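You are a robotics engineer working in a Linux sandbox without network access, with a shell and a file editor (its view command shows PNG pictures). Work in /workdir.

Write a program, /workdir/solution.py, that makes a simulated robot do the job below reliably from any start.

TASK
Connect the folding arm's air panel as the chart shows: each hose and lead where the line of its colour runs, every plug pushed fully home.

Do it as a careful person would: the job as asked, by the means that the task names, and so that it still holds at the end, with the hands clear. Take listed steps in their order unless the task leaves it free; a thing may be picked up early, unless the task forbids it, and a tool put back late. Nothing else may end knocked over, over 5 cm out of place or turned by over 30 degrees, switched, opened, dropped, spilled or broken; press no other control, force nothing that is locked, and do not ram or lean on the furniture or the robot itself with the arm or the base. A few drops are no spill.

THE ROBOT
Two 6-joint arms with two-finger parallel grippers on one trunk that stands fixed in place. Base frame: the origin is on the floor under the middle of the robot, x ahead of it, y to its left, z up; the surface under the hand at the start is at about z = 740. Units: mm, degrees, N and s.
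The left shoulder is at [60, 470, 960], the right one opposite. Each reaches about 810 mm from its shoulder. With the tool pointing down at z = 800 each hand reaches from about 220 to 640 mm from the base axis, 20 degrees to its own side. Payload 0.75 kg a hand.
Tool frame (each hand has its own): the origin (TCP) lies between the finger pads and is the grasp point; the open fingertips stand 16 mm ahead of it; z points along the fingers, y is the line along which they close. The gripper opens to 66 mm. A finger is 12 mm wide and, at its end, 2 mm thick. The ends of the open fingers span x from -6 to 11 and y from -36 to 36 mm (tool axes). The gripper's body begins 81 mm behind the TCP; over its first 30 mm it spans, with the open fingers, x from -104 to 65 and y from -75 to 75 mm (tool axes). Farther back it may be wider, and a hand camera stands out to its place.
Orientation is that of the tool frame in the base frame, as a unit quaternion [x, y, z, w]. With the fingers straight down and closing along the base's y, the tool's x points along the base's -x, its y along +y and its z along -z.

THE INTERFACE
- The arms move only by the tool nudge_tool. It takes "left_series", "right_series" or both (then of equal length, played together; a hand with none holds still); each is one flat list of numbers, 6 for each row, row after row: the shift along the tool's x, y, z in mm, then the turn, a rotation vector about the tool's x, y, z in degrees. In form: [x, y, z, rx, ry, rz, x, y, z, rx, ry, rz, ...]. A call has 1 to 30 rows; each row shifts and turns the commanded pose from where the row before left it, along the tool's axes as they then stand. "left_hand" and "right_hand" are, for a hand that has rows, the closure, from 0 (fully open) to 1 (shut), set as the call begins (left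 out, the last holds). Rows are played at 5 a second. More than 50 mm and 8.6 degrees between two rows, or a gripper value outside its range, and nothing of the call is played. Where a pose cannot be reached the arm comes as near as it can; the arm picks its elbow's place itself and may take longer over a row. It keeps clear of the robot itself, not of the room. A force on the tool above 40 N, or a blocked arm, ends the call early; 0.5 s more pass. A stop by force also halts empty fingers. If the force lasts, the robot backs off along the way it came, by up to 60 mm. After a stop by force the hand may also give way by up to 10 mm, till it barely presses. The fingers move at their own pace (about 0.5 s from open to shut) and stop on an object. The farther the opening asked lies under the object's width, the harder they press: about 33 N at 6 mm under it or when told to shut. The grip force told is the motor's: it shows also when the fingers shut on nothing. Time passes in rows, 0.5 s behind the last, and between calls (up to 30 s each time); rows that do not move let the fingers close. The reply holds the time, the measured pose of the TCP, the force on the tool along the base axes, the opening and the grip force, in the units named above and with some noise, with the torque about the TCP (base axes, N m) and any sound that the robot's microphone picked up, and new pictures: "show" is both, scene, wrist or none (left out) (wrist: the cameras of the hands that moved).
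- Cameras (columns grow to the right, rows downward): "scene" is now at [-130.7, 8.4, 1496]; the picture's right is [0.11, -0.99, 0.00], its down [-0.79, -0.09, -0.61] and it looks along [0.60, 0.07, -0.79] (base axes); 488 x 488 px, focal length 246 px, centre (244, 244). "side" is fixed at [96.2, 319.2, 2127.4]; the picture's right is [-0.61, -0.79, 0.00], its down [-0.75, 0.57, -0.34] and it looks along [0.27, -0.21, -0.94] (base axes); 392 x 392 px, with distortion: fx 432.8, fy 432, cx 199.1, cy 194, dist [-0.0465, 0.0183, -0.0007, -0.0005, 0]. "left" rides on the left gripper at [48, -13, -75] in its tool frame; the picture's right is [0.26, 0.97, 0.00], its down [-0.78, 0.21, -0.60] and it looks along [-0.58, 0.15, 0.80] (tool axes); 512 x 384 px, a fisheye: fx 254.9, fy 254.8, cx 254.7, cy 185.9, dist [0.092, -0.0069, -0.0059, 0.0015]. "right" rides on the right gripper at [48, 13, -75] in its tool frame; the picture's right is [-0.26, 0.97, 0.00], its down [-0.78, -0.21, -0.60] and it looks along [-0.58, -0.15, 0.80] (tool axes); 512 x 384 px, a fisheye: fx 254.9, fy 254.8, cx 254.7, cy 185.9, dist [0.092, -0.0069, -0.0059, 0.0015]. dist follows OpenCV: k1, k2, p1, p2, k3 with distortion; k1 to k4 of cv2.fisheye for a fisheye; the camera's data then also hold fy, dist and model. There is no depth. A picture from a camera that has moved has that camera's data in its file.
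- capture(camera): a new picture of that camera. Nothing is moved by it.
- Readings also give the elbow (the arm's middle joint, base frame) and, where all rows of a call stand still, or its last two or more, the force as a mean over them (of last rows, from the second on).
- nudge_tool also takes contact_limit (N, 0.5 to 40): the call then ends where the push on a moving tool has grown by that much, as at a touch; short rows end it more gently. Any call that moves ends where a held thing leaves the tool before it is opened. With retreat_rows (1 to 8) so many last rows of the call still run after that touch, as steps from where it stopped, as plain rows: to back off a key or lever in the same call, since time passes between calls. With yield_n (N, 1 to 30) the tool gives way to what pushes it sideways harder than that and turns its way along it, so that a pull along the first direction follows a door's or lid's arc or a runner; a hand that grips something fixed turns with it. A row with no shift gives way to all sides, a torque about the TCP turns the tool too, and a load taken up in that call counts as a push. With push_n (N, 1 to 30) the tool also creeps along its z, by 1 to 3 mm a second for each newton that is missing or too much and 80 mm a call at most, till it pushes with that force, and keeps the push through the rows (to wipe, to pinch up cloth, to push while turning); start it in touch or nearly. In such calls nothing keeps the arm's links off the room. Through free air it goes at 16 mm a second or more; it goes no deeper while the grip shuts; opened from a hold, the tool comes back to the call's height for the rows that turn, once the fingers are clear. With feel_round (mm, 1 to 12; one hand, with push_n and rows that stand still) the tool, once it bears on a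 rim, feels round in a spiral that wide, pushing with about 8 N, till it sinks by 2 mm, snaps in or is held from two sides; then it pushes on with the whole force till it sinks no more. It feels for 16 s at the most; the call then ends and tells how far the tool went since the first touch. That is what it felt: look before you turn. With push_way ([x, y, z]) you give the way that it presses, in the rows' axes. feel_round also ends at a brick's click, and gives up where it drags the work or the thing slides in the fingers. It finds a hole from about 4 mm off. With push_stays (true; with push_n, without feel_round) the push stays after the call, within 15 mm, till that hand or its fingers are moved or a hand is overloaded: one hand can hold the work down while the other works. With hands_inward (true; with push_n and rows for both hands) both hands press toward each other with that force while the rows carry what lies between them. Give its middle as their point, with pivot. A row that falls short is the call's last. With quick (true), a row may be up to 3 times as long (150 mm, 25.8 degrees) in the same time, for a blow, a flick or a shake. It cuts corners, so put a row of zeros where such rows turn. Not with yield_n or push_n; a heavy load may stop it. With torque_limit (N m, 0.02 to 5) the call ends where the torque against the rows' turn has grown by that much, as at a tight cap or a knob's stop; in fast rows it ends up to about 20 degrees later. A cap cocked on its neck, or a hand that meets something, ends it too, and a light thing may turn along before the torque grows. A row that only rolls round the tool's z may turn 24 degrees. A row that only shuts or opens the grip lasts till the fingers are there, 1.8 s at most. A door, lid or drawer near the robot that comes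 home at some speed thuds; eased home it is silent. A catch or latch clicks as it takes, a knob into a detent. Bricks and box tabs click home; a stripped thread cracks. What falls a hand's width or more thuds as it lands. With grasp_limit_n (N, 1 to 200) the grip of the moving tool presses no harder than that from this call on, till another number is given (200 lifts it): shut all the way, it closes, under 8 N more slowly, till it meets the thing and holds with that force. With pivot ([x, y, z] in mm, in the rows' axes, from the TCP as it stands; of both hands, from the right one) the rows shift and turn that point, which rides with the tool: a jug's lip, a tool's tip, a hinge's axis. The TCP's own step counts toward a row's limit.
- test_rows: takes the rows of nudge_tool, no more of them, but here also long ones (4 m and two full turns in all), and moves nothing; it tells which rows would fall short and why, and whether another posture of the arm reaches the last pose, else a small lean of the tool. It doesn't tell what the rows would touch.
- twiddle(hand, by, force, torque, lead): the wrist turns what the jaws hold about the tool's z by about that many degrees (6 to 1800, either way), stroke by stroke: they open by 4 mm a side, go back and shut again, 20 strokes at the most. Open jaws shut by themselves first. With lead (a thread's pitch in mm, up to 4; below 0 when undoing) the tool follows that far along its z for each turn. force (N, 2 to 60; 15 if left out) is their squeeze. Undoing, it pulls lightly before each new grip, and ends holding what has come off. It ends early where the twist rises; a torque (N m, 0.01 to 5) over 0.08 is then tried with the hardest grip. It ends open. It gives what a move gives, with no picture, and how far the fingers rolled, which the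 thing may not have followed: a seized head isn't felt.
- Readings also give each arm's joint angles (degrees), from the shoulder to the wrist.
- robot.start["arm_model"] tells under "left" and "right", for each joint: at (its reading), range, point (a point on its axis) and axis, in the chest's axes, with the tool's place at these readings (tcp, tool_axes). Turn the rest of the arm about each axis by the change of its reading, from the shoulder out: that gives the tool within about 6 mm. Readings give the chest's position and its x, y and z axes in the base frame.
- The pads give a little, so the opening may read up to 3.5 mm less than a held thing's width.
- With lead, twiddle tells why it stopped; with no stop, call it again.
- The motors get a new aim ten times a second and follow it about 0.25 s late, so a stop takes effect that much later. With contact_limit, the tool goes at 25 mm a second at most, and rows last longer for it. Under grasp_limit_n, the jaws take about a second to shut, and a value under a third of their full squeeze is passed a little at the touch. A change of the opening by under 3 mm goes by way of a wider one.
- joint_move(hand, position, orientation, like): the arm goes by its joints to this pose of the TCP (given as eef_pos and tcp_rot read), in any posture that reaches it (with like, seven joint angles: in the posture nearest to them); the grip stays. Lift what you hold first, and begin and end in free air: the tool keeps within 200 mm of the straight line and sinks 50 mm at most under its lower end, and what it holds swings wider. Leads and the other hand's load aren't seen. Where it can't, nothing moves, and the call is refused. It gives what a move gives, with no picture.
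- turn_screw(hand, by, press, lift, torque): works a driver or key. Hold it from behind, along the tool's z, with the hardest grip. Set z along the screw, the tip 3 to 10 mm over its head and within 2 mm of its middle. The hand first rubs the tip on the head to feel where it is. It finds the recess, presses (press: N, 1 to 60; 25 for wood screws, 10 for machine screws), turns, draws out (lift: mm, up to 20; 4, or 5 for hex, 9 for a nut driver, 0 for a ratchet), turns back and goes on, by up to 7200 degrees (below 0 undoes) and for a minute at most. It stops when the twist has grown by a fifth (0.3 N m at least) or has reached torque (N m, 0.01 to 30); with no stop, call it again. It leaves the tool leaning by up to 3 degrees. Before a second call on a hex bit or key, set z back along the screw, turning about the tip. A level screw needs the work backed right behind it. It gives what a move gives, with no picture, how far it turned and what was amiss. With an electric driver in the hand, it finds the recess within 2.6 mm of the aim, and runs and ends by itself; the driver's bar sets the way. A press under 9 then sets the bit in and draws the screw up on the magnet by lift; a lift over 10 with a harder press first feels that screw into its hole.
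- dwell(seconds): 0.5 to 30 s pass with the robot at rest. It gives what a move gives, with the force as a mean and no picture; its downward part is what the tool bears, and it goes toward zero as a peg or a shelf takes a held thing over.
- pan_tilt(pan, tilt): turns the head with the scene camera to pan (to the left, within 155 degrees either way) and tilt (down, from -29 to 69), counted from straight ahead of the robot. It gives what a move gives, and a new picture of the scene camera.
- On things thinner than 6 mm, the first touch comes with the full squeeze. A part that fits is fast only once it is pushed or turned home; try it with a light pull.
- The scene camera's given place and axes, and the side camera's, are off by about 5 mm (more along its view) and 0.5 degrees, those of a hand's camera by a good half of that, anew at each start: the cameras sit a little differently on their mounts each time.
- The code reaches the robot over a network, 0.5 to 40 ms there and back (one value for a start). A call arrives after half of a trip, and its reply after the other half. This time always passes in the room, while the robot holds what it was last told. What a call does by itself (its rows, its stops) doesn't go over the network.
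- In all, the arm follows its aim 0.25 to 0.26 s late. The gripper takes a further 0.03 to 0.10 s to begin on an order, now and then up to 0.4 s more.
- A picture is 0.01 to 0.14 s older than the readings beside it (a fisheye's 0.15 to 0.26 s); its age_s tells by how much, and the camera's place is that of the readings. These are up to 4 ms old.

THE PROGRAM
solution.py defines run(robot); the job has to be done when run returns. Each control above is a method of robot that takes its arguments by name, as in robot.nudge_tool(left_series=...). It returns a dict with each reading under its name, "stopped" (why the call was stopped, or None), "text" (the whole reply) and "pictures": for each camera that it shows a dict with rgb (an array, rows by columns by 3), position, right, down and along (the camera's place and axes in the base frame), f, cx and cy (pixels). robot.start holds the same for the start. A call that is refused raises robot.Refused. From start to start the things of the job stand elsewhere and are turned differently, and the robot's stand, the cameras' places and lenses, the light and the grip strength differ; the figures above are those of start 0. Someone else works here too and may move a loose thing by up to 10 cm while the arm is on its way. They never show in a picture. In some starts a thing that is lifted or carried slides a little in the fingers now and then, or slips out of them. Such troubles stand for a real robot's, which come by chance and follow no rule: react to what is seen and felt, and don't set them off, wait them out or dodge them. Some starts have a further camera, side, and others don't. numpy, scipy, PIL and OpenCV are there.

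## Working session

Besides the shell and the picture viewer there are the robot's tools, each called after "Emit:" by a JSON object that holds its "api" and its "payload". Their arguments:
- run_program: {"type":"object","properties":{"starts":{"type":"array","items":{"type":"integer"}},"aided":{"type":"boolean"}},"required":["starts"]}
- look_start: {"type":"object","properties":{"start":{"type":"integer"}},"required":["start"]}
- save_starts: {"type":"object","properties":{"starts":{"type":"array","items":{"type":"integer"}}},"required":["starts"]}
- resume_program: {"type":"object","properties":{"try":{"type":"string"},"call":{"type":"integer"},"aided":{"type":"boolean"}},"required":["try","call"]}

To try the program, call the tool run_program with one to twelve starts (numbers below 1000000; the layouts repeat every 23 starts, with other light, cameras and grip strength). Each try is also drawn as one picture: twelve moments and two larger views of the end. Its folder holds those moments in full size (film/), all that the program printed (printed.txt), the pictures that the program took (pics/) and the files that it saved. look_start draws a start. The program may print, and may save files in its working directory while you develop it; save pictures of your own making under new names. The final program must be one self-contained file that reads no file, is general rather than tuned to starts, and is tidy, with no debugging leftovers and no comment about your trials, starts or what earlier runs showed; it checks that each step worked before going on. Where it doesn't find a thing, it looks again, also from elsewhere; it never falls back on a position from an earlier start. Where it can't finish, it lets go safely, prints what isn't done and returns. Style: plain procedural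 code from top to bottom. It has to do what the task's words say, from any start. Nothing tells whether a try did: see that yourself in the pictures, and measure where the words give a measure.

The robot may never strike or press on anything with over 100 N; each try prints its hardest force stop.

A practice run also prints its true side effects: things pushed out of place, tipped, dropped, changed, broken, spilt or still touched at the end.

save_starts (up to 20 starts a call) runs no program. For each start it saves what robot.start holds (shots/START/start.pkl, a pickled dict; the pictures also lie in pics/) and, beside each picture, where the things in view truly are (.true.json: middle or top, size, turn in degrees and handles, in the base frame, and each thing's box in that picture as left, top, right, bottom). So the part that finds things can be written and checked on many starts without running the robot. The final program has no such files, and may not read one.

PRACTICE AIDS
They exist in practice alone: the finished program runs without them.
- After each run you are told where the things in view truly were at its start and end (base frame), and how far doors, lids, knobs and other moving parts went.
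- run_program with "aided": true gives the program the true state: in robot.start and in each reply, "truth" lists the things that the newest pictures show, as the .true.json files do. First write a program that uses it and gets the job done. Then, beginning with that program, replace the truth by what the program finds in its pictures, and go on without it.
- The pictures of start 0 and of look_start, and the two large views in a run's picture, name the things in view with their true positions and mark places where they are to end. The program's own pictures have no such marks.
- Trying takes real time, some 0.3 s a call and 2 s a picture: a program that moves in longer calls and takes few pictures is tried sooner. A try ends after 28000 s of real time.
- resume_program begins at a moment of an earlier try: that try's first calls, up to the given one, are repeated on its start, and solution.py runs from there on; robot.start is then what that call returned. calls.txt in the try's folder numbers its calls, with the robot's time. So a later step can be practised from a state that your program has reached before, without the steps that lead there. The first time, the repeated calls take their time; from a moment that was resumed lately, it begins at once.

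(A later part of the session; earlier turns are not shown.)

```bash
cd /workdir; ls runs/003_start0 runs/003_start0/*/ | head -30; head -c 7000 runs/003_start0/printed.txt | cut -c1-600; head -20 runs/003_start0/calls.txt | cut -c1-200
```

```text
runs/003_start0:
calls.txt
film
film.png
log.pkl
pics
printed.txt
solution.py

runs/003_start0/film/:
00_0s.png
01_5s.png
02_11s.png
03_16s.png
04_23s.png
05_29s.png
06_29s.png
07_34s.png
08_40s.png
09_45s.png
10_48s.png
11_48s.png

runs/003_start0/pics/:
000_left.json
000_left.png
000_right.json
000_right.png
000_scene.json
000_scene.png
t: 0.9
left_eef_pos: [359.7, 372.4, 994.1]
left_tcp_rot: [0.0, 1.0, 0.001, -0.004]
left_contact_force: [0.6, -1.2, 1.6]
left_mean force: [1.22, 0.0, 0.42]
left_torque: [0.05, 0.15, -0.02]
left_opening: 66.0
left_grasp_force: 0.0
left_joint angles: [17.9, -6.4, 0.0, 110.1, 0.1, 76.9, 17.8]
left_elbow: [84.9, 461.9, 1265.0]
right_eef_pos: [351.2, -42.6, 969.6]
right_tcp_rot: [-0.001, 1.0, -0.007, -0.003]
right_contact_force: [-1.5, -2.6, -1.4]
right_mean force: [-1.32, -1.92, -0.99]
right_torque: [0.09, -0.02, -0.02]
right_opening: 66.0
right_grasp_force: 0.2
right_joint angles: [55.8, 34.9, 0.0, 55.6, -0.1, 90.4, 55.7]
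right_elbow: [183.9, -287.8, 1171.9]
right joints allow a turn about the tool's z of: [120.0, -230.0]
chest position: [-0.1, -0.1, 959.9]
chest axes: [[1.0, 0.0, 0.0], [0.0, 1.0, 0.0], [0.0, 0.0, 1.0]]
head pan, tilt: [6.3, 52.5]
dict_keys(['stopped', 'text', 't', 'left_eef_pos', 'left_tcp_rot', 'left_contact_force', 'left_mean force', 'left_torque', 'left_opening', 'left_grasp_force', 'left_joint angles', 'left_elbow', 'right_eef_pos', 'right_tcp_rot', 'right_contact_force', 'right_mean force', 'right_torque', 'right_opening', 'right_grasp_force', 'right_joint angles', 'right_elbow', "right joints allow a turn about the tool's z of", 'chest position', 'chest axes', 'head pan, tilt', 'truth', 'pictures'])
[351.3, -42.6, 969.7]
[351.3, -42.5, 969.7]
4 right cmd [480. -30. 950.] err [-50.3  -6.3  10.1] [-0.3  0.3 -0.1] F [-4.4, -4.9, -0.7] q [49.6, 56.8, 0.0, 16.8, 0.0, 106.9, 49.6] None t 3.9
6 right cmd [480.  40. 930.] err [-49.5 -74.8  31.7] [ 0.1 -0.1  0. ] F [-2.5, -3.4, -0.2] q [49.6, 57.6, 0.0, 14.7, 0.1, 107.6, 49.6] None t 4.6
8 right cmd [500.  60. 900.] err [-68.5 -94.1  59.4] [  0.1  -0.1 -26.7] F [-0.2, -1.9, 1.6] q [49.6, 58.8, 0.0, 12.9, 0.0, 108.2, 46.1] None t 5.4
10 right cmd [540.   0. 880.] err [ -99.2 -104.2   39.8] [ -1.    0.9 -26.4] F [10.9, 9.0, 1.3] q [40.4, 52.0, 0.0, 35.3, 9.5, 106.0, 38.4] None t 6.7
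12 right cmd [520. -50. 850.] err [-119.6  -92.8   42.9] [ -1.1   0.9 -26.2] F [7.8, 6.2, -0.6] q [43.8, 28.5, 0.0, 81.5, 0.2, 71.5, 39.9] None t 8.0
14 right cmd [500.   0. 850.] err [-96.1 -87.2  55.2] [  0.1   0.1 -25.9] F [-10.1, -8.4, -1.3] q [43.2, 49.1, 0.0, 44.4, 12.9, 101.9, 40.0] None t 9.4
16 right cmd [560. -40. 850.] err [-121.  -109.    40.6] [ -1.2   1.6 -26.3] F [11.2, 8.4, 0.2] q [35.9, 47.7, 0.0, 50.2, 11.1, 100.9, 32.6] None t 10.7
18 right cmd [560.  60. 860.] err [ -80.4 -128.8   53.2] [ -0.4   2.1 -27.4] F [-4.9, -3.7, -0.3] q [43.2, 62.1, 0.0, 15.4, 1.6, 104.0, 31.0] None t 11.9
20 right cmd [450.  60. 860.] err [-68.4 -80.   39. ] [ -2.2   2.3 -27. ] F [8.6, 10.7, 1.1] q [54.0, 48.4, 0.0, 44.7, 1.3, 89.8, 40.8] None t 13.4
22 right cmd [450.   0. 860.] err [-94.7 -71.9  46.9] [ -1.8   2.  -27.3] F [4.4, 7.5, -0.8] q [58.6, 23.8, 0.0, 88.2, -15.4, 57.1, 53.0] None t 14.8
24 right cmd [400. -60. 860.] err [-115.9  -43.2   52.3] [ -1.5   1.6 -27.4] F [3.1, 7.5, -0.2] q [69.2, 10.9, 0.0, 110.1, -32.2, 48.0, 75.9] None t 16.1
dict_keys(['stopped', 'text', 'taken', 'truth', 'pictures']) taken
[{'name': 'blue hose', 'centre': [403.0, 392.0, 743.0], 'corners': [[348.0, 322.0, 747.0], [392.0, 303.0, 747.0], [445.0, 448.0, 742.0], [410.0, 461.0, 742.0]], 'top_z': 748.0}, {'name': 'blue hose plug', 'centre': [339.0, 300.0, 747.0], 'size': [15.0, 15.0, 52.0], 'yaw': 150.0, 'tilt': 90, 'foot_top_z': [740.0, 755.0]}, {'name': 'blue hose plug', 'centre': [383.0, 281.0, 747.0], 'size': [15.0, 15.0, 52.0], 'yaw': 149.0, 'tilt': 90, 'foot_top_z': [740.0, 755.0]}, {'name': 'red hose', 'centre': [471.0, 469.0, 746.0], 'corners': [[435.0, 530.0, 744.0], [471.0, 377.0, 747.0], [513.0, 393.0, 747.0
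26 right cmd [ 370. -140.  860.] err [-149.2  -18.7   57.2] [ -0.8   1.1 -27.2] F [1.8, 5.1, -1.4] q [62.2, 5.3, 0.0, 111.8, 1.0, 64.0, 28.9] None t 17.9
28 right cmd [ 370. -140.  800.] err [-152.5  -21.9   63.8] [  0.1   0.8 -26.8] F [-4.6, -5.1, -0.2] q [57.8, 20.3, 0.0, 104.2, 9.3, 74.2, 20.4] None t 19.3
30 right cmd [ 400. -140.  900.] err [-153.3  -34.3   56.5] [ -1.3   1.8 -27.2] F [4.0, 4.4, 0.5] q [57.0, 2.7, 0.0, 106.9, 1.4, 72.2, 53.8] None t 21.0
31 right cmd [ 600. -185.  800.] err [-202.1 -119.1   58.1] [ -0.3   2.1 -27. ] F [-4.8, -3.1, 0.7] q [25.6, 15.7, 0.0, 109.9, 1.3, 56.1, 21.8] None t 23.1
33 right cmd [ 400. -140.  950.] err [-152.3  -35.4   52.7] [ -1.6   2.  -27. ] F [0.4, -0.6, -3.9] q [56.7, 0.5, 0.0, 100.5, 1.4, 81.2, 53.4] None t 25.5
34 left cmd [480. 200. 930.] err [ 1.6  1.6 -0.2] [-0.   0.   0.1] F [-7.6, 5.5, -0.9] q [32.5, 31.0, 0.0, 70.0, 0.1, 79.1, 32.5] None t 27.6
36 left cmd [500. 120. 900.] err [ 3.   1.8 -0.8] [0.5 0.1 0.5] F [-10.4, 8.2, -1.5] q [38.3, 48.9, 0.0, 43.7, -0.4, 87.8, 8.7] None t 29.1
38 left cmd [560. 150. 860.] err [-38.3 -19.1  24.7] [-4.3 -8.4  0.1] F [-5.8, 4.7, -0.4] q [36.2, 64.6, 0.0, 16.2, 0.2, 105.0, 6.4] None t 30.2
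40 left cmd [500. 140. 850.] err [-34.3 -17.5   0.2] [-3.2 -7.5  0.1] F [11.5, -9.2, -1.7] q [40.1, 54.2, 0.0, 43.8, 1.2, 94.0, 10.3] None t 31.4
42 left cmd [560.  80. 860.] err [-38.3 -15.2  31.9] [-4.2 -8.2  0.6] F [-10.7, 9.9, -1.6] q [42.1, 56.8, 0.0, 30.4, -2.4, 83.9, 2.6] None t 32.7
44 left cmd [450. 100. 860.] err [-37.  -15.8
1 0.9 s nudge_tool
2 1.9 s nudge_tool
3 2.8 s nudge_tool
4 3.9 s nudge_tool
5 3.9 s capture
6 4.6 s nudge_tool
7 4.6 s capture
8 5.4 s nudge_tool
9 5.4 s capture
10 6.7 s nudge_tool
11 6.7 s capture
12 8.0 s nudge_tool
13 8.0 s capture
14 9.4 s nudge_tool
15 9.4 s capture
16 10.7 s nudge_tool
17 10.7 s capture
18 11.9 s nudge_tool
19 11.9 s capture
20 13.4 s nudge_tool
```

```bash
cd /workdir && cat > dev/exlib.py <<'E'
import numpy as np, pickle, time
from scipy.spatial.transform import Rotation as Rot
np.set_printoptions(precision=1, suppress=True, linewidth=160)
LOG=[]
class Rec:
    def __init__(s, robot):
        s.r=robot; s.start=robot.start; s.Refused=robot.Refused; s.last=robot.start
        LOG.append(('start',{},robot.start))
    def __getattr__(s,name):
        def f(**kw):
            out=getattr(s.r,name)(**kw)
            LOG.append((name,kw,out))
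            if 'left_eef_pos' in out: s.last=out
            return out
        return f
def save(): pickle.dump(LOG,open('log.pkl','wb'))
def pose(r,side): return np.array(r[side+'_eef_pos'],float), Rot.from_quat(r[side+'_tcp_rot']).as_matrix()
def joints(r,side): return np.array(r[side+'_joint angles'],float)[[0,1,3,4,5,6]]
def toolR(yaw,tilt,flip=False):
    R=Rot.from_euler('ZY',[yaw,180-tilt],degrees=True).as_matrix()
    return R@np.diag([-1,-1,1]) if flip else R
SG={'left':-1,'right':1}
T0=np.array([[0,0,1],[0,1,0],[-1,0,0]],float)
LIM=np.array([[-175,175],[-104,70],[2,178],[-175,175],[-105,126],[-175,175]],float)
def rx(a): a=np.radians(a); c,s=np.cos(a),np.sin(a); return np.array([[1,0,0],[0,c,-s],[0,s,c]])
def ry(a): a=np.radians(a); c,s=np.cos(a),np.sin(a); return np.array([[c,0,s],[0,1,0],[-s,0,c]])
def rz(a): a=np.radians(a); c,s=np.cos(a),np.sin(a); return np.array([[c,-s,0],[s,c,0],[0,0,1]])
def fk(side,q):
    s=SG[side]; S=np.array([60,-470*s,960.])
    A=rz(s*q[0])@ry(q[1]); e=S+A@[59.55,0,300]
    B=A@ry(q[2]-90); w=e+B@[300,0,0]
    R=B@rx(s*q[3])@ry(q[4])@rx(s*q[5])@T0
    return w+199.7*R[:,2],R
def ik(side,p,R):
    s=SG[side]; w=p-199.7*R[:,2]-[60,-470*s,960.]
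    psi=np.degrees(np.arctan2(w[1],w[0])); r=np.hypot(w[0],w[1]); d=np.linalg.norm(w); L=np.hypot(59.55,300)
    if d>L+299: return None
    el=np.degrees(np.arctan2(w[2],r))
    up=el+np.degrees(np.arccos((L*L+d*d-9e4)/(2*L*d))); fo=el-np.degrees(np.arccos((9e4+d*d-L*L)/(600*d)))
    q1=np.degrees(np.arctan2(300,59.55))-up; q2=90-fo-q1
    M=(rz(psi)@ry(-fo)).T@R@T0.T
    q4=np.degrees(np.arccos(np.clip(M[0,0],-1,1))); q3=np.degrees(np.arctan2(M[1,0],-M[2,0])); q5=np.degrees(np.arctan2(M[0,1],M[0,2]))
    q=np.array([s*psi,q1,q2,s*q3,q4,s*q5])
    return q if np.all(q>LIM[:,0]+1) and np.all(q<LIM[:,1]-1) else None
def rows_of(poses):
    return [list(R0.T@(p1-p0))+list(Rot.from_matrix(R0.T@R1).as_rotvec(degrees=True)) for (p0,R0),(p1,R1) in zip(poses,poses[1:])]
def play(rb,side,rows,hand=None,**kw):
    while rows:
        a={side+'_series':[float(v) for r in rows[:30] for v in r]}; rows=rows[30:]
        if hand is not None: a[side+'_hand']=hand
        out=rb.nudge_tool(**a,**kw)
        if out['stopped']: break
    return out
def go(rb,side,p,R=None,step=35,hand=None,still=1,joint=False,**kw):
    p0,R0=pose(rb.last,side); p=np.array(p,float); R=R0 if R is None else R
    q1=ik(side,p,R)
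    if q1 is None: print('UNREACHABLE',side,p); return None
    if joint:
        q0=joints(rb.last,side); n=2
        while True:
            rows=np.array(rows_of([fk(side,q0+(q1-q0)*i/n) for i in range(n+1)]))
            if np.linalg.norm(rows[:,:3],axis=1).max()<step and np.linalg.norm(rows[:,3:],axis=1).max()<8: break
            n+=1
        rows=rows.tolist()
    else:
        rv=Rot.from_matrix(R0.T@R).as_rotvec()
        n=max(1,int(np.ceil(max(np.linalg.norm(p-p0)/step,np.degrees(np.linalg.norm(rv))/7.5))))
        rows=rows_of([(p0+(p-p0)*i/n,R0@Rot.from_rotvec(rv*i/n).as_matrix()) for i in range(n+1)])
    out=play(rb,side,rows+[[0]*6]*still,hand,**kw)
    q,Q=pose(out,side)
    print(len(LOG)-1,side,'cmd',p,'err',q-p,Rot.from_matrix(Q@R.T).as_rotvec(degrees=True),'F',out[side+'_contact_force'],'q',joints(out,side),out['stopped'],'t',out['t'])
    return out
E
cat > dev/ex1.py <<'E'
R_POSES=[(420,-30,900,40,15,0),(450,30,880,45,30,0),(480,40,870,50,45,0),(520,-30,860,40,45,0),(540,20,860,45,50,0),(470,-80,860,10,30,0),(480,-100,860,80,35,0),(420,-40,830,45,45,0),(420,-40,950,45,30,0),(450,0,900,60,45,1),(490,-20,870,55,45,1),(540,-40,870,55,45,1),(540,30,870,55,55,1),(450,50,870,65,50,1),(430,-50,930,60,30,1)]
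L_POSES=[(480,200,900,-30,0,0),(500,140,880,-35,20,0),(560,160,860,-30,35,0),(540,80,860,-40,45,0),(450,100,860,-45,30,0),(480,180,860,-80,35,0),(470,120,920,-45,30,0),(490,120,880,-60,45,1),(570,140,870,-50,45,1),(560,60,870,-50,50,1),(470,60,870,-60,45,1),(480,170,930,-60,20,1)]
def run(robot):
    rb=Rec(robot); t0=time.time()
    try:
        for (x,y,z,yaw,tilt,fl) in R_POSES:
            if go(rb,'right',[x,y,z],toolR(yaw,tilt,fl),joint=True): rb.capture(camera='right')
        go(rb,'right',[370,-140,900],toolR(60,0),joint=True)
        go(rb,'right',[360,-150,800],toolR(60,0)); rb.capture(camera='right')
        go(rb,'right',[400,-140,900],toolR(30,0))
        go(rb,'right',[600,-185,800],toolR(30,15)); rb.capture(camera='right')
        go(rb,'right',[400,-240,950],toolR(30,0))
        for (x,y,z,yaw,tilt,fl) in L_POSES:
            if go(rb,'left',[x,y,z],toolR(yaw,tilt,fl),joint=True): rb.capture(camera='left')
        go(rb,'left',[550,355,900],toolR(-10,0),joint=True)
        go(rb,'left',[610,355,800],toolR(-10,0)); rb.capture(camera='left')
        go(rb,'left',[490,360,800],toolR(-10,0)); rb.capture(camera='left')
        go(rb,'left',[400,80,900],toolR(0,0))
        go(rb,'right',[400,-70,990],toolR(90,55)); rb.capture(camera='right')
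        go(rb,'left',[400,80,900],toolR(-90,0)); rb.capture(camera='right'); rb.capture(camera='scene'); rb.capture(camera='side')
        go(rb,'left',[400,80,900],toolR(-90,0),hand=0.8,still=4); rb.capture(camera='right'); rb.capture(camera='left')
        go(rb,'left',[400,80,900],toolR(0,0),hand=1,still=4); rb.capture(camera='right'); rb.capture(camera='left')
        for d in [1,1,1,1,-1,-1,-1,-1,-1,-1,2,2,2]:
            for ax in [0]:
                r=[0]*6; r[ax]=d
                o=rb.nudge_tool(left_series=r+[0]*6); print(d,o['left_eef_pos'],o['left_joint angles'],o['left_contact_force'])
        print('real',time.time()-t0)
    finally: save()
E
cat dev/exlib.py dev/ex1.py > solution.py; python3 -c "
from solution import *
s=pickle.load(open('shots/0/start.pkl','rb'))
for side in SG: print(fk(side,joints(s,side))[0],pose(s,side)[0],ik(side,*pose(s,side)),joints(s,side))
for side,P in [('right',R_POSES),('left',L_POSES)]:
  for (x,y,z,yaw,tilt,fl) in P: print(side,x,y,z,ik(side,np.array([x,y,z]),toolR(yaw,tilt,fl)))
"
```

```text
[360.2 372.7 994.5] [359.7 372.5 994.2] [ 18.   -6.5 110.2   0.   76.8  18. ] [ 17.9  -6.4 110.    0.1  76.9  17.8]
[351.1 -42.3 969.7] [351.2 -42.6 969.5] [55.8 34.8 55.8 -0.2 90.3 55.7] [55.8 34.9 55.6 -0.1 90.4 55.7]
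right 420 -30 900 [51.8 36.6 67.4 -3.4 61.4 13. ]
right 450 30 880 [53.4 42.9 63.8 -6.  43.7 11.6]
right 480 40 870 [50.7 43.  72.2 -1.4 19.8  1.8]
right 520 -30 860 [ 44.8  39.6  80.9 -13.2  15.   16.1]
right 540 20 860 [45.8 47.8 67.7 -2.3 14.5  2.7]
right 470 -80 860 [ 50.1  34.8  82.9 -28.7  42.2  58.1]
right 480 -100 860 [ 32.7  34.   86.5  39.6  41.4 -73.4]
right 420 -40 830 [ 51.8  31.8 103.3 -88.8   4.8  93.6]
right 420 -40 950 [51.2 23.6 83.5 -4.5 43.1  8.6]
right 450 0 900 [ 47.4  31.7  86.7  27.7  19.4 144.7]
right 490 -20 870 [ 43.8  36.5  84.6  29.   16.5 144. ]
right 540 -40 870 [ 38.2  40.8  76.4  32.5  22.3 137.4]
right 540 30 870 [ 43.5  48.   68.2  45.4  13.3 128.7]
right 450 50 870 [ 49.5  40.8  79.1  47.2  16.2 123.8]
right 430 -50 930 [ 46.2  25.   85.2  10.5  41.  160. ]
left 480 200 900 [32.7 32.3 73.5 -0.  74.1  2.7]
left 500 140 880 [37.1 31.1 82.1 -1.  46.8  2.7]
left 560 160 860 [32.2 33.7 87.  -3.1 24.4  4.7]
left 540 80 860 [38.8 36.5 86.7  4.1 11.8 -4.8]
left 450 100 860 [43.1 26.9 97.   2.1 26.1 -3.5]
left 480 180 860 [ 23.9  27.9  97.5  44.6  42.7 -86.6]
left 470 120 920 [39.5 21.7 92.6  4.7 35.8 -8.6]
left 490 120 880 [ 32.4  26.3 100.8  60.6  22.1 101. ]
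left 570 140 870 [ 27.9  35.   87.3  47.1  21.3 118.9]
left 560 60 870 [ 36.1  40.1  80.5  46.5  14.7 125.4]
left 470 60 870 [ 40.3  30.4  95.9  53.5  17.2 113.5]
left 480 170 930 [ 32.   22.7  86.   11.5  54.  146.6]
```

Emit:
{"api": "run_program", "payload": {"starts": [0], "aided": true}}

```text
start 0: the program ran to its end; ended at 99 s after 92 calls; force stops 0; side effects: none; picture: runs/004_start0/film.png
truly, at the start (base frame, mm): blue hose middle [403.0, 392.0, 743.0]; blue hose plug middle [339.0, 300.0, 747.0], turned 150.0 degrees; blue hose plug middle [383.0, 281.0, 747.0], turned 149.0 degrees; red hose middle [471.0, 469.0, 746.0]; red hose plug middle [476.0, 354.0, 747.0], turned -168.0 degrees; red hose plug middle [517.0, 370.0, 747.0], turned -170.0 degrees; green hose middle [297.0, -237.0, 743.0]; green hose plug middle [342.0, -133.0, 747.0], turned -32.0 degrees; green hose plug middle [381.0, -162.0, 747.0], turned -27.0 degrees; black lead middle [647.0, -289.0, 743.0]; black lead plug middle [594.0, -192.0, 746.0], turned 24.0 degrees; black lead plug middle [640.0, -179.0, 746.0], turned 32.0 degrees; yellow lead middle [550.0, 445.0, 745.0]; yellow lead plug middle [591.0, 344.0, 746.0], turned 34.0 degrees; yellow lead plug middle [633.0, 370.0, 746.0], turned 35.0 degrees
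truly, at the end (base frame, mm): blue hose middle [403.0, 392.0, 743.0]; blue hose plug middle [339.0, 300.0, 747.0], turned 150.0 degrees; blue hose plug middle [383.0, 281.0, 747.0], turned 149.0 degrees; red hose middle [471.0, 469.0, 746.0]; red hose plug middle [476.0, 354.0, 747.0], turned -168.0 degrees; red hose plug middle [517.0, 370.0, 747.0], turned -170.0 degrees; green hose middle [297.0, -237.0, 743.0]; green hose plug middle [342.0, -133.0, 747.0], turned -32.0 degrees; green hose plug middle [381.0, -162.0, 747.0], turned -27.0 degrees; black lead middle [647.0, -289.0, 743.0]; black lead plug middle [594.0, -192.0, 746.0], turned 24.0 degrees; black lead plug middle [640.0, -179.0, 746.0], turned 32.0 degrees; yellow lead middle [550.0, 445.0, 745.0]; yellow lead plug middle [591.0, 344.0, 746.0], turned 34.0 degrees; yellow lead plug middle [633.0, 370.0, 746.0], turned 35.0 degrees; chart middle [822.0, 214.0, 873.0], turned -91.0 degrees
9  40.   80.8  46.6  14.4 125.3] None t 61.4
58 left cmd [470.  60. 870.] err [  0.7   1.7 -18.9] [1.3 0.8 0.3] F [6.1, -4.2, -2.5] q [ 40.3  32.5  95.7  53.7  16.5 113.2] None t 62.8
60 left cmd [480. 170. 930.] err [-1.6 -2.6 -5.1] [-0.3  0.8 -0.4] F [-1.2, -1.1, -4.3] q [ 32.   23.4  85.9  12.4  54.1 146. ] None t 64.7
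62 left cmd [550. 355. 900.] err [ 0.3 -0.7 20.9] [-1.3 -1.6  0.4] F [-7.2, 1.2, 0.5] q [12.9 30.8 72.1  0.9 75.3  3. ] None t 69.0
63 left cmd [610. 355. 800.] err [-1.7 -0.3 -0.1] [ 0.   0.  -0.1] F [-11.9, 2.7, 0.9] q [11.9 53.  55.   0.  72.   1.7] None t 70.5
65 left cmd [490. 360. 800.] err [ -0.5   2.7 -13.4] [ 0.4  1.5 -0.1] F [7.7, -1.2, -2.6] q [14.1 33.7 95.6  0.  52.2  3.9] None t 72.0
67 left cmd [400.  80. 900.] err [1.5 3.4 8.4] [ 0.2 -1.6  0. ] F [-6.4, 7.5, -1.3] q [49.  34.7 67.8 -1.3 76.6 49.3] None t 74.8
68 right cmd [400. -70. 990.] err [-1.7 -0.6  6.9] [ 0.2 -0.2 -0.1] F [-5.9, -2.5, -0.5] q [ 34.9  15.5  98.6  63.9  48.2 -92.9] None t 77.8
70 left cmd [400.  80. 900.] err [ 0.2 -1.9  1.8] [ 0.1 -0.2  0.5] F [-3.8, 3.9, -0.2] q [ 49.2  36.3  66.1  -0.3  77.5 -40.4] None t 81.1
74 left cmd [400.  80. 900.] err [-0.7 -2.6  1.6] [-0.2 -0.  -0.2] F [-2.4, 0.9, 1.1] q [ 49.1  36.4  66.2   0.1  77.4 -41.2] None t 82.7
77 left cmd [400.  80. 900.] err [-0.1  0.1 -2.3] [ 0.2  0.  -0.5] F [-1.3, 1.3, -1.0] q [49.  36.4 66.8 -0.1 76.9 48.5] None t 86.7
1 [399.8, 80.2, 897.4] [49.0, 36.4, 0.0, 66.8, -0.1, 77.0, 48.5] [2.5, -2.9, 1.8]
1 [398.8, 81.2, 895.6] [49.0, 36.4, 0.0, 67.2, -0.1, 76.9, 48.6] [1.4, -2.1, 0.7]
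1 [398.4, 82.0, 894.5] [49.0, 36.4, 0.0, 67.4, -0.1, 76.9, 48.6] [2.9, -5.7, 2.1]
1 [398.2, 82.2, 893.8] [49.0, 36.4, 0.0, 67.5, -0.1, 76.8, 48.6] [4.5, -4.2, 2.5]
-1 [398.1, 82.3, 893.7] [49.0, 36.4, 0.0, 67.6, -0.1, 76.8, 48.6] [-0.9, 0.7, 0.1]
-1 [398.1, 82.2, 893.7] [49.0, 36.4, 0.0, 67.6, -0.1, 76.8, 48.6] [-0.8, 1.2, 0.4]
-1 [398.1, 82.2, 893.8] [49.0, 36.4, 0.0, 67.6, -0.1, 76.8, 48.6] [-2.9, 2.5, -0.7]
-1 [398.2, 82.1, 894.0] [49.0, 36.4, 0.0, 67.5, -0.1, 76.8, 48.6] [-3.8, 4.3, -1.4]
-1 [399.1, 81.7, 895.7] [48.9, 36.4, 0.0, 67.2, 0.0, 77.0, 48.6] [-6.0, 7.2, -2.0]
-1 [400.8, 81.3, 898.0] [48.8, 36.4, 0.0, 66.8, 0.0, 77.2, 48.5] [-6.2, 8.2, -0.8]
2 [400.9, 81.2, 898.0] [48.8, 36.5, 0.0, 66.7, 0.0, 77.2, 48.5] [-0.7, 0.6, 0.6]
2 [400.1, 81.0, 897.1] [48.8, 36.5, 0.0, 66.8, 0.0, 77.1, 48.5] [4.5, -3.9, 1.6]
2 [398.5, 81.2, 895.1] [49.0, 36.5, 0.0, 67.2, 0.0, 77.0, 48.5] [4.4, -4.6, 2.6]
real 99.41037106513977
```

```bash
cd /workdir; cut -c1-170 runs/004_start0/printed.txt | head -34; cat > dev/view.py <<'E'
import sys,pickle,cv2,numpy as np
def load(run):
    return pickle.load(open(f'/workdir/runs/{run}/log.pkl','rb'))
def pics(L):
    return [(i,c,p) for i,(n,kw,o) in enumerate(L) for c,p in o.get('pictures',{}).items()]
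def sheet(ims,out,cols=3):
    h=max(i.shape[0] for i in ims); w=max(i.shape[1] for i in ims)
    rows=(len(ims)+cols-1)//cols; S=np.zeros((rows*h,cols*w,3),np.uint8)
    for k,im in enumerate(ims): S[k//cols*h:k//cols*h+im.shape[0],k%cols*w:k%cols*w+im.shape[1]]=im
    cv2.imwrite(out,S[:,:,::-1])
def tag(im,t):
    im=np.ascontiguousarray(im).copy(); cv2.putText(im,str(t),(4,16),0,0.55,(255,0,255),2); return im
if __name__=='__main__':
    L=load(sys.argv[1]); P=pics(L)
    sel=[int(a) for a in sys.argv[2].split(',')] if ',' in sys.argv[2] else range(*[int(a) for a in sys.argv[2].split(':')])
    sc=float(sys.argv[4]) if len(sys.argv)>4 else 1
    sheet([tag(cv2.resize(p['rgb'],None,fx=sc,fy=sc,interpolation=cv2.INTER_CUBIC if sc>1 else cv2.INTER_AREA),f'{i}{c[0]}') for i,c,p in P if i in sel],'/workdir/v/s.png',int(sys.argv[3]) if len(sys.argv)>3 else 3)
E
python3 dev/view.py 004_start0 3,5,7,9,11,13,17,21,23,25,27,30
```

```text
1 right cmd [420. -30. 900.] err [-1.7  2.6  7.5] [ 0.8 -0.4 -0. ] F [1.8, 3.2, 2.6] q [52.  35.9 67.3 -3.3 61.4 13.2] None t 1.9
3 right cmd [450.  30. 880.] err [ 0.1 -6.  -4.6] [-0.8  0.7 -0.6] F [-5.8, -8.3, 0.6] q [53.  42.7 64.7 -6.  44.  11.7] None t 3.3
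5 right cmd [480.  40. 870.] err [0.8 6.2 5.6] [ 0.5 -0.5  0.1] F [1.8, 2.9, 2.7] q [51.  43.3 70.8 -1.7 20.3  2.2] None t 4.6
7 right cmd [520. -30. 860.] err [ -1.8  -2.2 -24.1] [-1.3  1.2  0.5] F [7.5, 6.6, -1.8] q [ 44.6  42.   80.6 -11.7  14.6  14.2] None t 6.0
9 right cmd [540.  20. 860.] err [ 0.5 -3.7 20.9] [ 0.8 -1.  -0.4] F [-6.9, -8.0, 1.8] q [45.6 45.1 69.2 -3.1 14.4  3.4] None t 7.1
11 right cmd [470. -80. 860.] err [  2.7   2.5 -16.8] [-0.3  0.7  0. ] F [5.2, 6.7, -3.0] q [ 49.9  37.3  81.7 -28.3  41.4  57.9] None t 9.0
13 right cmd [ 480. -100.  860.] err [-2.4 -0.4  1.5] [-0.1  0.2 -0.3] F [6.3, 4.4, -1.5] q [ 32.9  33.5  86.9  39.1  41.4 -72.6] None t 11.8
15 right cmd [420. -40. 830.] err [ 2.9 -1.  -1.1] [-0.1 -0.4 -0.4] F [3.5, 5.1, -4.6] q [ 51.6  32.1 103.2 -92.3   5.2  97. ] None t 15.1
17 right cmd [420. -40. 950.] err [-3.5 -0.2 -3. ] [-0.5  0.3  0.4] F [-0.5, -1.7, -3.8] q [51.4 23.5 84.  -4.6 43.2  8.5] None t 17.4
19 right cmd [450.   0. 900.] err [ 0.6  3.5 26.2] [ 1.9 -1.6  0.6] F [0.3, -0.1, 1.1] q [ 47.5  29.4  86.3  28.5  19.8 143.7] None t 22.6
21 right cmd [490. -20. 870.] err [-3.5 -2.6 -7.6] [-0.6  0.8 -0.1] F [-4.7, -5.1, 1.3] q [ 43.8  36.6  85.4  29.4  16.4 143.8] None t 23.9
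23 right cmd [540. -40. 870.] err [ 2.4 -0.5 -1.7] [ 0.1 -0.2 -0.3] F [-5.8, -4.0, 1.0] q [ 38.1  41.1  76.2  32.9  21.9 137.1] None t 25.2
25 right cmd [540.  30. 870.] err [ 1.2 -1.4  0.2] [-0.5  0.5 -0.2] F [-6.1, -5.9, 3.0] q [ 43.3  47.9  67.8  42.7  13.9 131.4] None t 26.5
27 right cmd [450.  50. 870.] err [  0.7  -1.  -20.1] [-0.8  0.6 -0. ] F [5.1, 6.3, -4.8] q [ 49.4  43.   78.8  49.5  15.6 121.4] None t 27.9
29 right cmd [430. -50. 930.] err [0.3 2.2 4.6] [ 0.4 -0.1  0.4] F [6.8, 6.4, -1.7] q [ 46.2  24.9  84.6  11.   41.3 159.5] None t 29.6
31 right cmd [ 370. -140.  900.] err [-0.2 -0.4  0.7] [ 0.2 -0.1 -0.7] F [5.6, 5.0, -0.5] q [ 46.8  23.3  88.5   0.1  68.1 -12.7] None t 35.0
32 right cmd [ 360. -150.  800.] err [ 1.1  1.5 16.8] [ 1.  -1.  -0.4] F [1.6, 1.4, 3.2] q [ 46.9  28.4  98.3  -0.1  51.9 -12.6] None t 36.3
34 right cmd [ 400. -140.  900.] err [-4.2  0.  -9.5] [-0.8  0.8  1.2] F [-5.1, -3.5, -1.5] q [44.5 28.2 82.4  0.  70.6 13.2] None t 37.8
35 right cmd [ 600. -185.  800.] err [-1.3 -0.9  3.9] [ 0.3  0.2 -0.4] F [-9.8, -4.8, 0.7] q [27.6 52.5 56.6  0.9 56.  -2.4] None t 39.9
37 right cmd [ 400. -240.  950.] err [  6.4  -0.7 -11.4] [-0.1 -0.   0.1] F [6.7, 3.7, -0.3] q [33.5 14.3 94.6 -0.1 71.1  3.4] None t 42.3
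38 left cmd [480. 200. 900.] err [-0.5  3.6  0.8] [0.4 0.2 0.3] F [-5.6, 3.5, 0.1] q [32.5 32.1 73.7 -0.3 74.6  2.9] None t 44.6
40 left cmd [500. 140. 880.] err [ 1.8 -0.9 -6.3] [ 0.3  0.5 -0.1] F [4.7, -3.7, 0.8] q [37.1 32.3 81.1 -0.9 47.2  2.5] None t 45.9
42 left cmd [560. 160. 860.] err [ 0.6 -3.3 10.7] [-0.7 -1.  -0.4] F [0.7, -1.3, 2.5] q [32.5 32.7 87.  -2.8 24.2  4.2] None t 47.3
44 left cmd [540.  80. 860.] err [ 0.1  3.4 -2.3] [0.3 0.5 0.6] F [-2.1, 1.8, 1.5] q [38.7 36.5 87.   2.3 12.1 -2.7] None t 48.6
46 left cmd [450. 100. 860.] err [ -0.6   1.4 -19.1] [ 0.7  0.9 -0.2] F [5.8, -4.3, -3.7] q [43.  29.1 97.2  2.6 25.  -4.2] None t 49.9
48 left cmd [480. 180. 860.] err [-2.5 -1.9 -1.6] [-0.4  0.5 -0.1] F [2.4, -1.8, -3.4] q [ 24.   28.   97.7  45.3  42.8 -87. ] None t 51.9
50 left cmd [470. 120. 920.] err [-2.   4.  -5.7] [ 1.   0.7 -0.1] F [1.3, -0.4, -3.8] q [39.3 21.9 93.1  4.5 36.4 -8.9] None t 53.6
52 left cmd [490. 120. 880.] err [ 4.  -7.1 30.5] [-2.2 -3.1 -0.5] F [0.8, -1.0, 2.2] q [ 32.7  23.8 100.2  62.2  22.1  99.2] None t 58.8
54 left cmd [570. 140. 870.] err [-3.2  3.  -6.4] [0.4 1.2 0.4] F [-7.0, 3.3, 2.0] q [ 27.8  35.2  87.8  46.2  21.7 120.1] None t 60.1
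56 left cmd [560.  60. 870.] err [ 1.1  2.3 -0.1] [ 0.  -0.1  0.3] F [-3.7, 2.4, 2.8] q [ 35.9  40.   80.8  46.6  14.4 125.3] None t 61.4
58 left cmd [470.  60. 870.] err [  0.7   1.7 -18.9] [1.3 0.8 0.3] F [6.1, -4.2, -2.5] q [ 40.3  32.5  95.7  53.7  16.5 113.2] None t 62.8
60 left cmd [480. 170. 930.] err [-1.6 -2.6 -5.1] [-0.3  0.8 -0.4] F [-1.2, -1.1, -4.3] q [ 32.   23.4  85.9  12.4  54.1 146. ] None t 64.7
62 left cmd [550. 355. 900.] err [ 0.3 -0.7 20.9] [-1.3 -1.6  0.4] F [-7.2, 1.2, 0.5] q [12.9 30.8 72.1  0.9 75.3  3. ] None t 69.0
63 left cmd [610. 355. 800.] err [-1.7 -0.3 -0.1] [ 0.   0.  -0.1] F [-11.9, 2.7, 0.9] q [11.9 53.  55.   0.  72.   1.7] None t 70.5
```

```bash
cd /workdir; grep capture runs/004_start0/calls.txt | cut -d' ' -f1 | tr '\n' ' '
```

```text
2 4 6 8 10 12 14 16 18 20 22 24 26 28 30 33 36 39 41 43 45 47 49 51 53 55 57 59 61 64 66 69 71 72 73 75 76 78 79 
```

```bash
cd /workdir; python3 dev/view.py 004_start0 2,4,6,8,10,12,18,20,22,26,28,30
```

```text
(no output)
```

View /workdir/v/s.png

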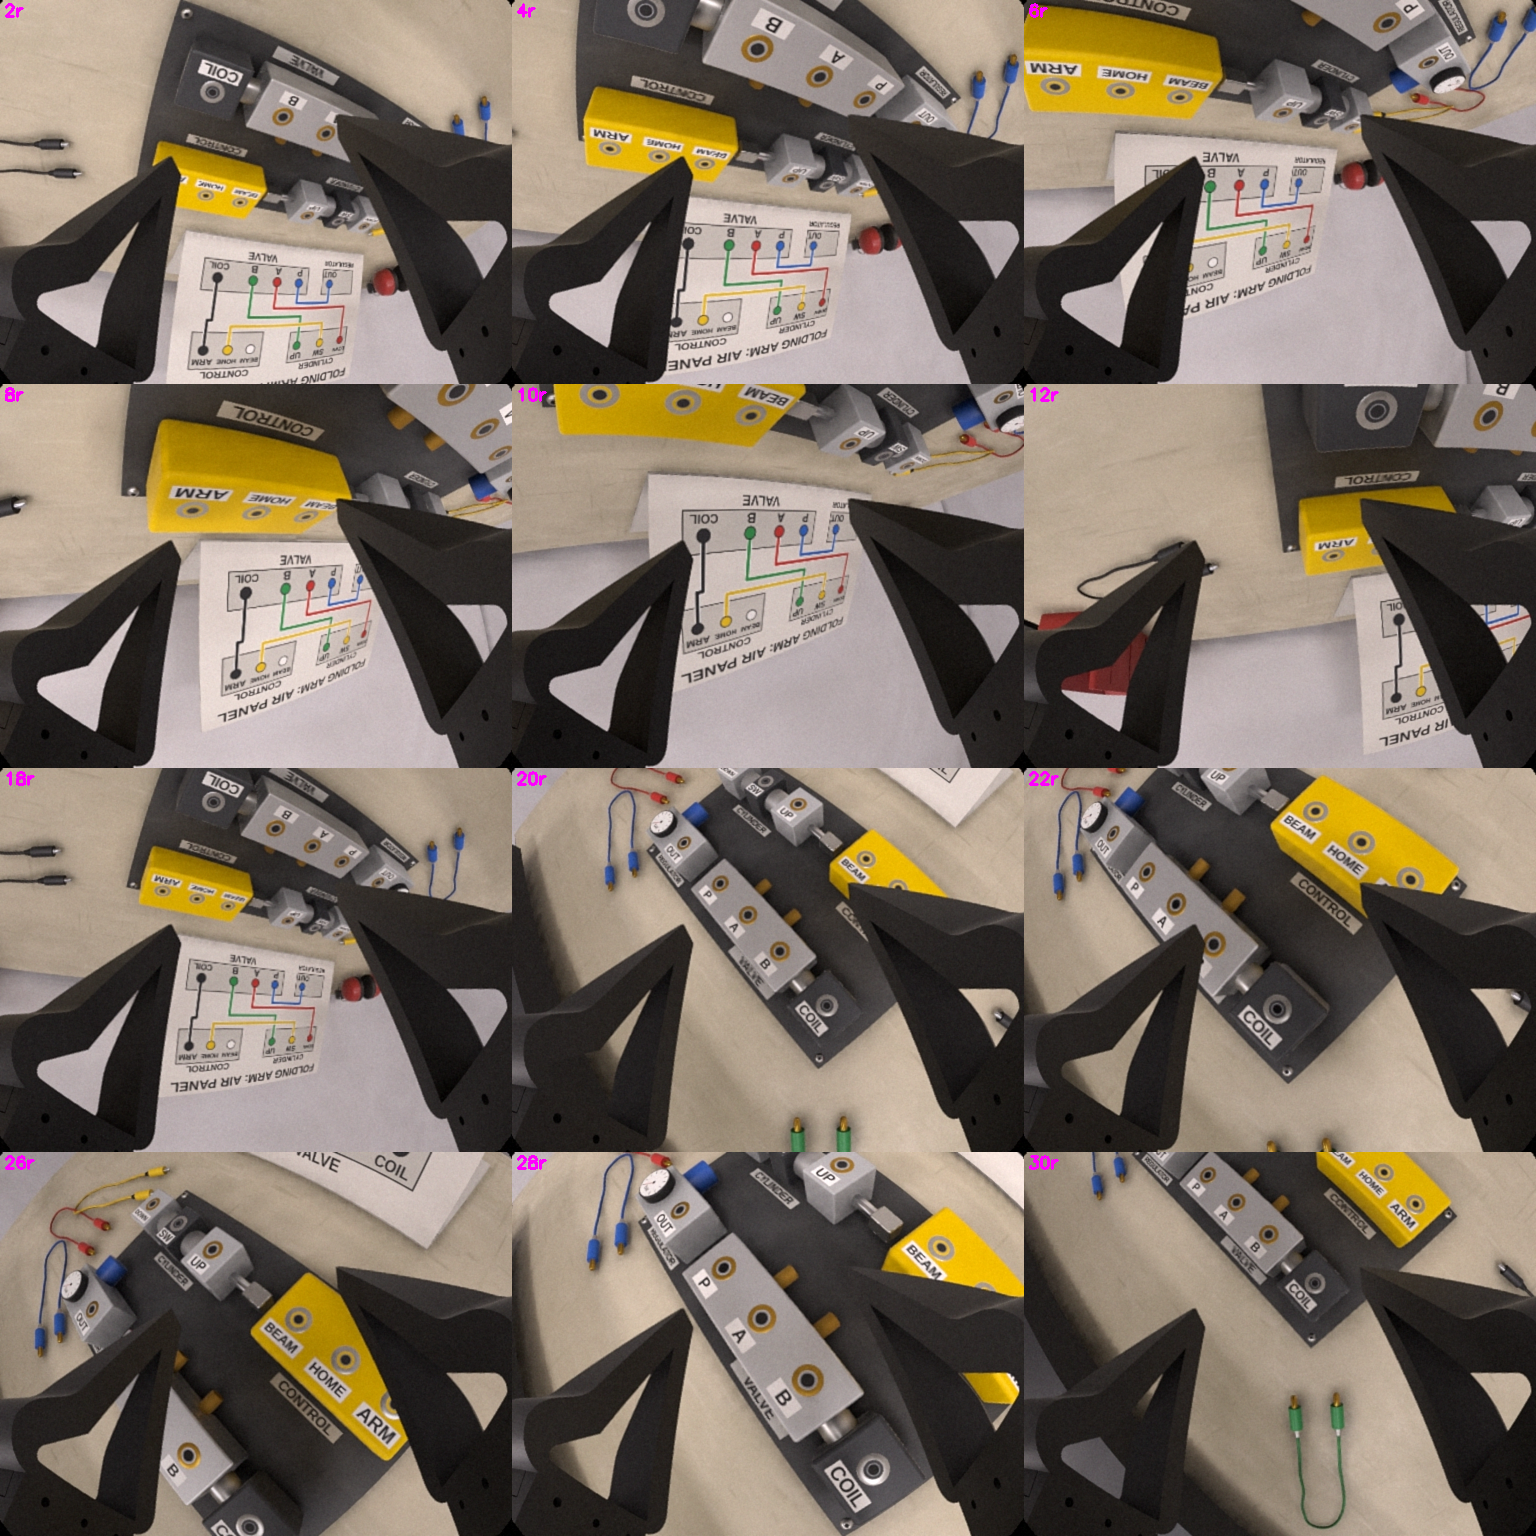

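```bash
cd /workdir; python3 dev/view.py 004_start0 33,36,64,66,53,55,69,71,75,76,78,79
```

```text
(no output)
```

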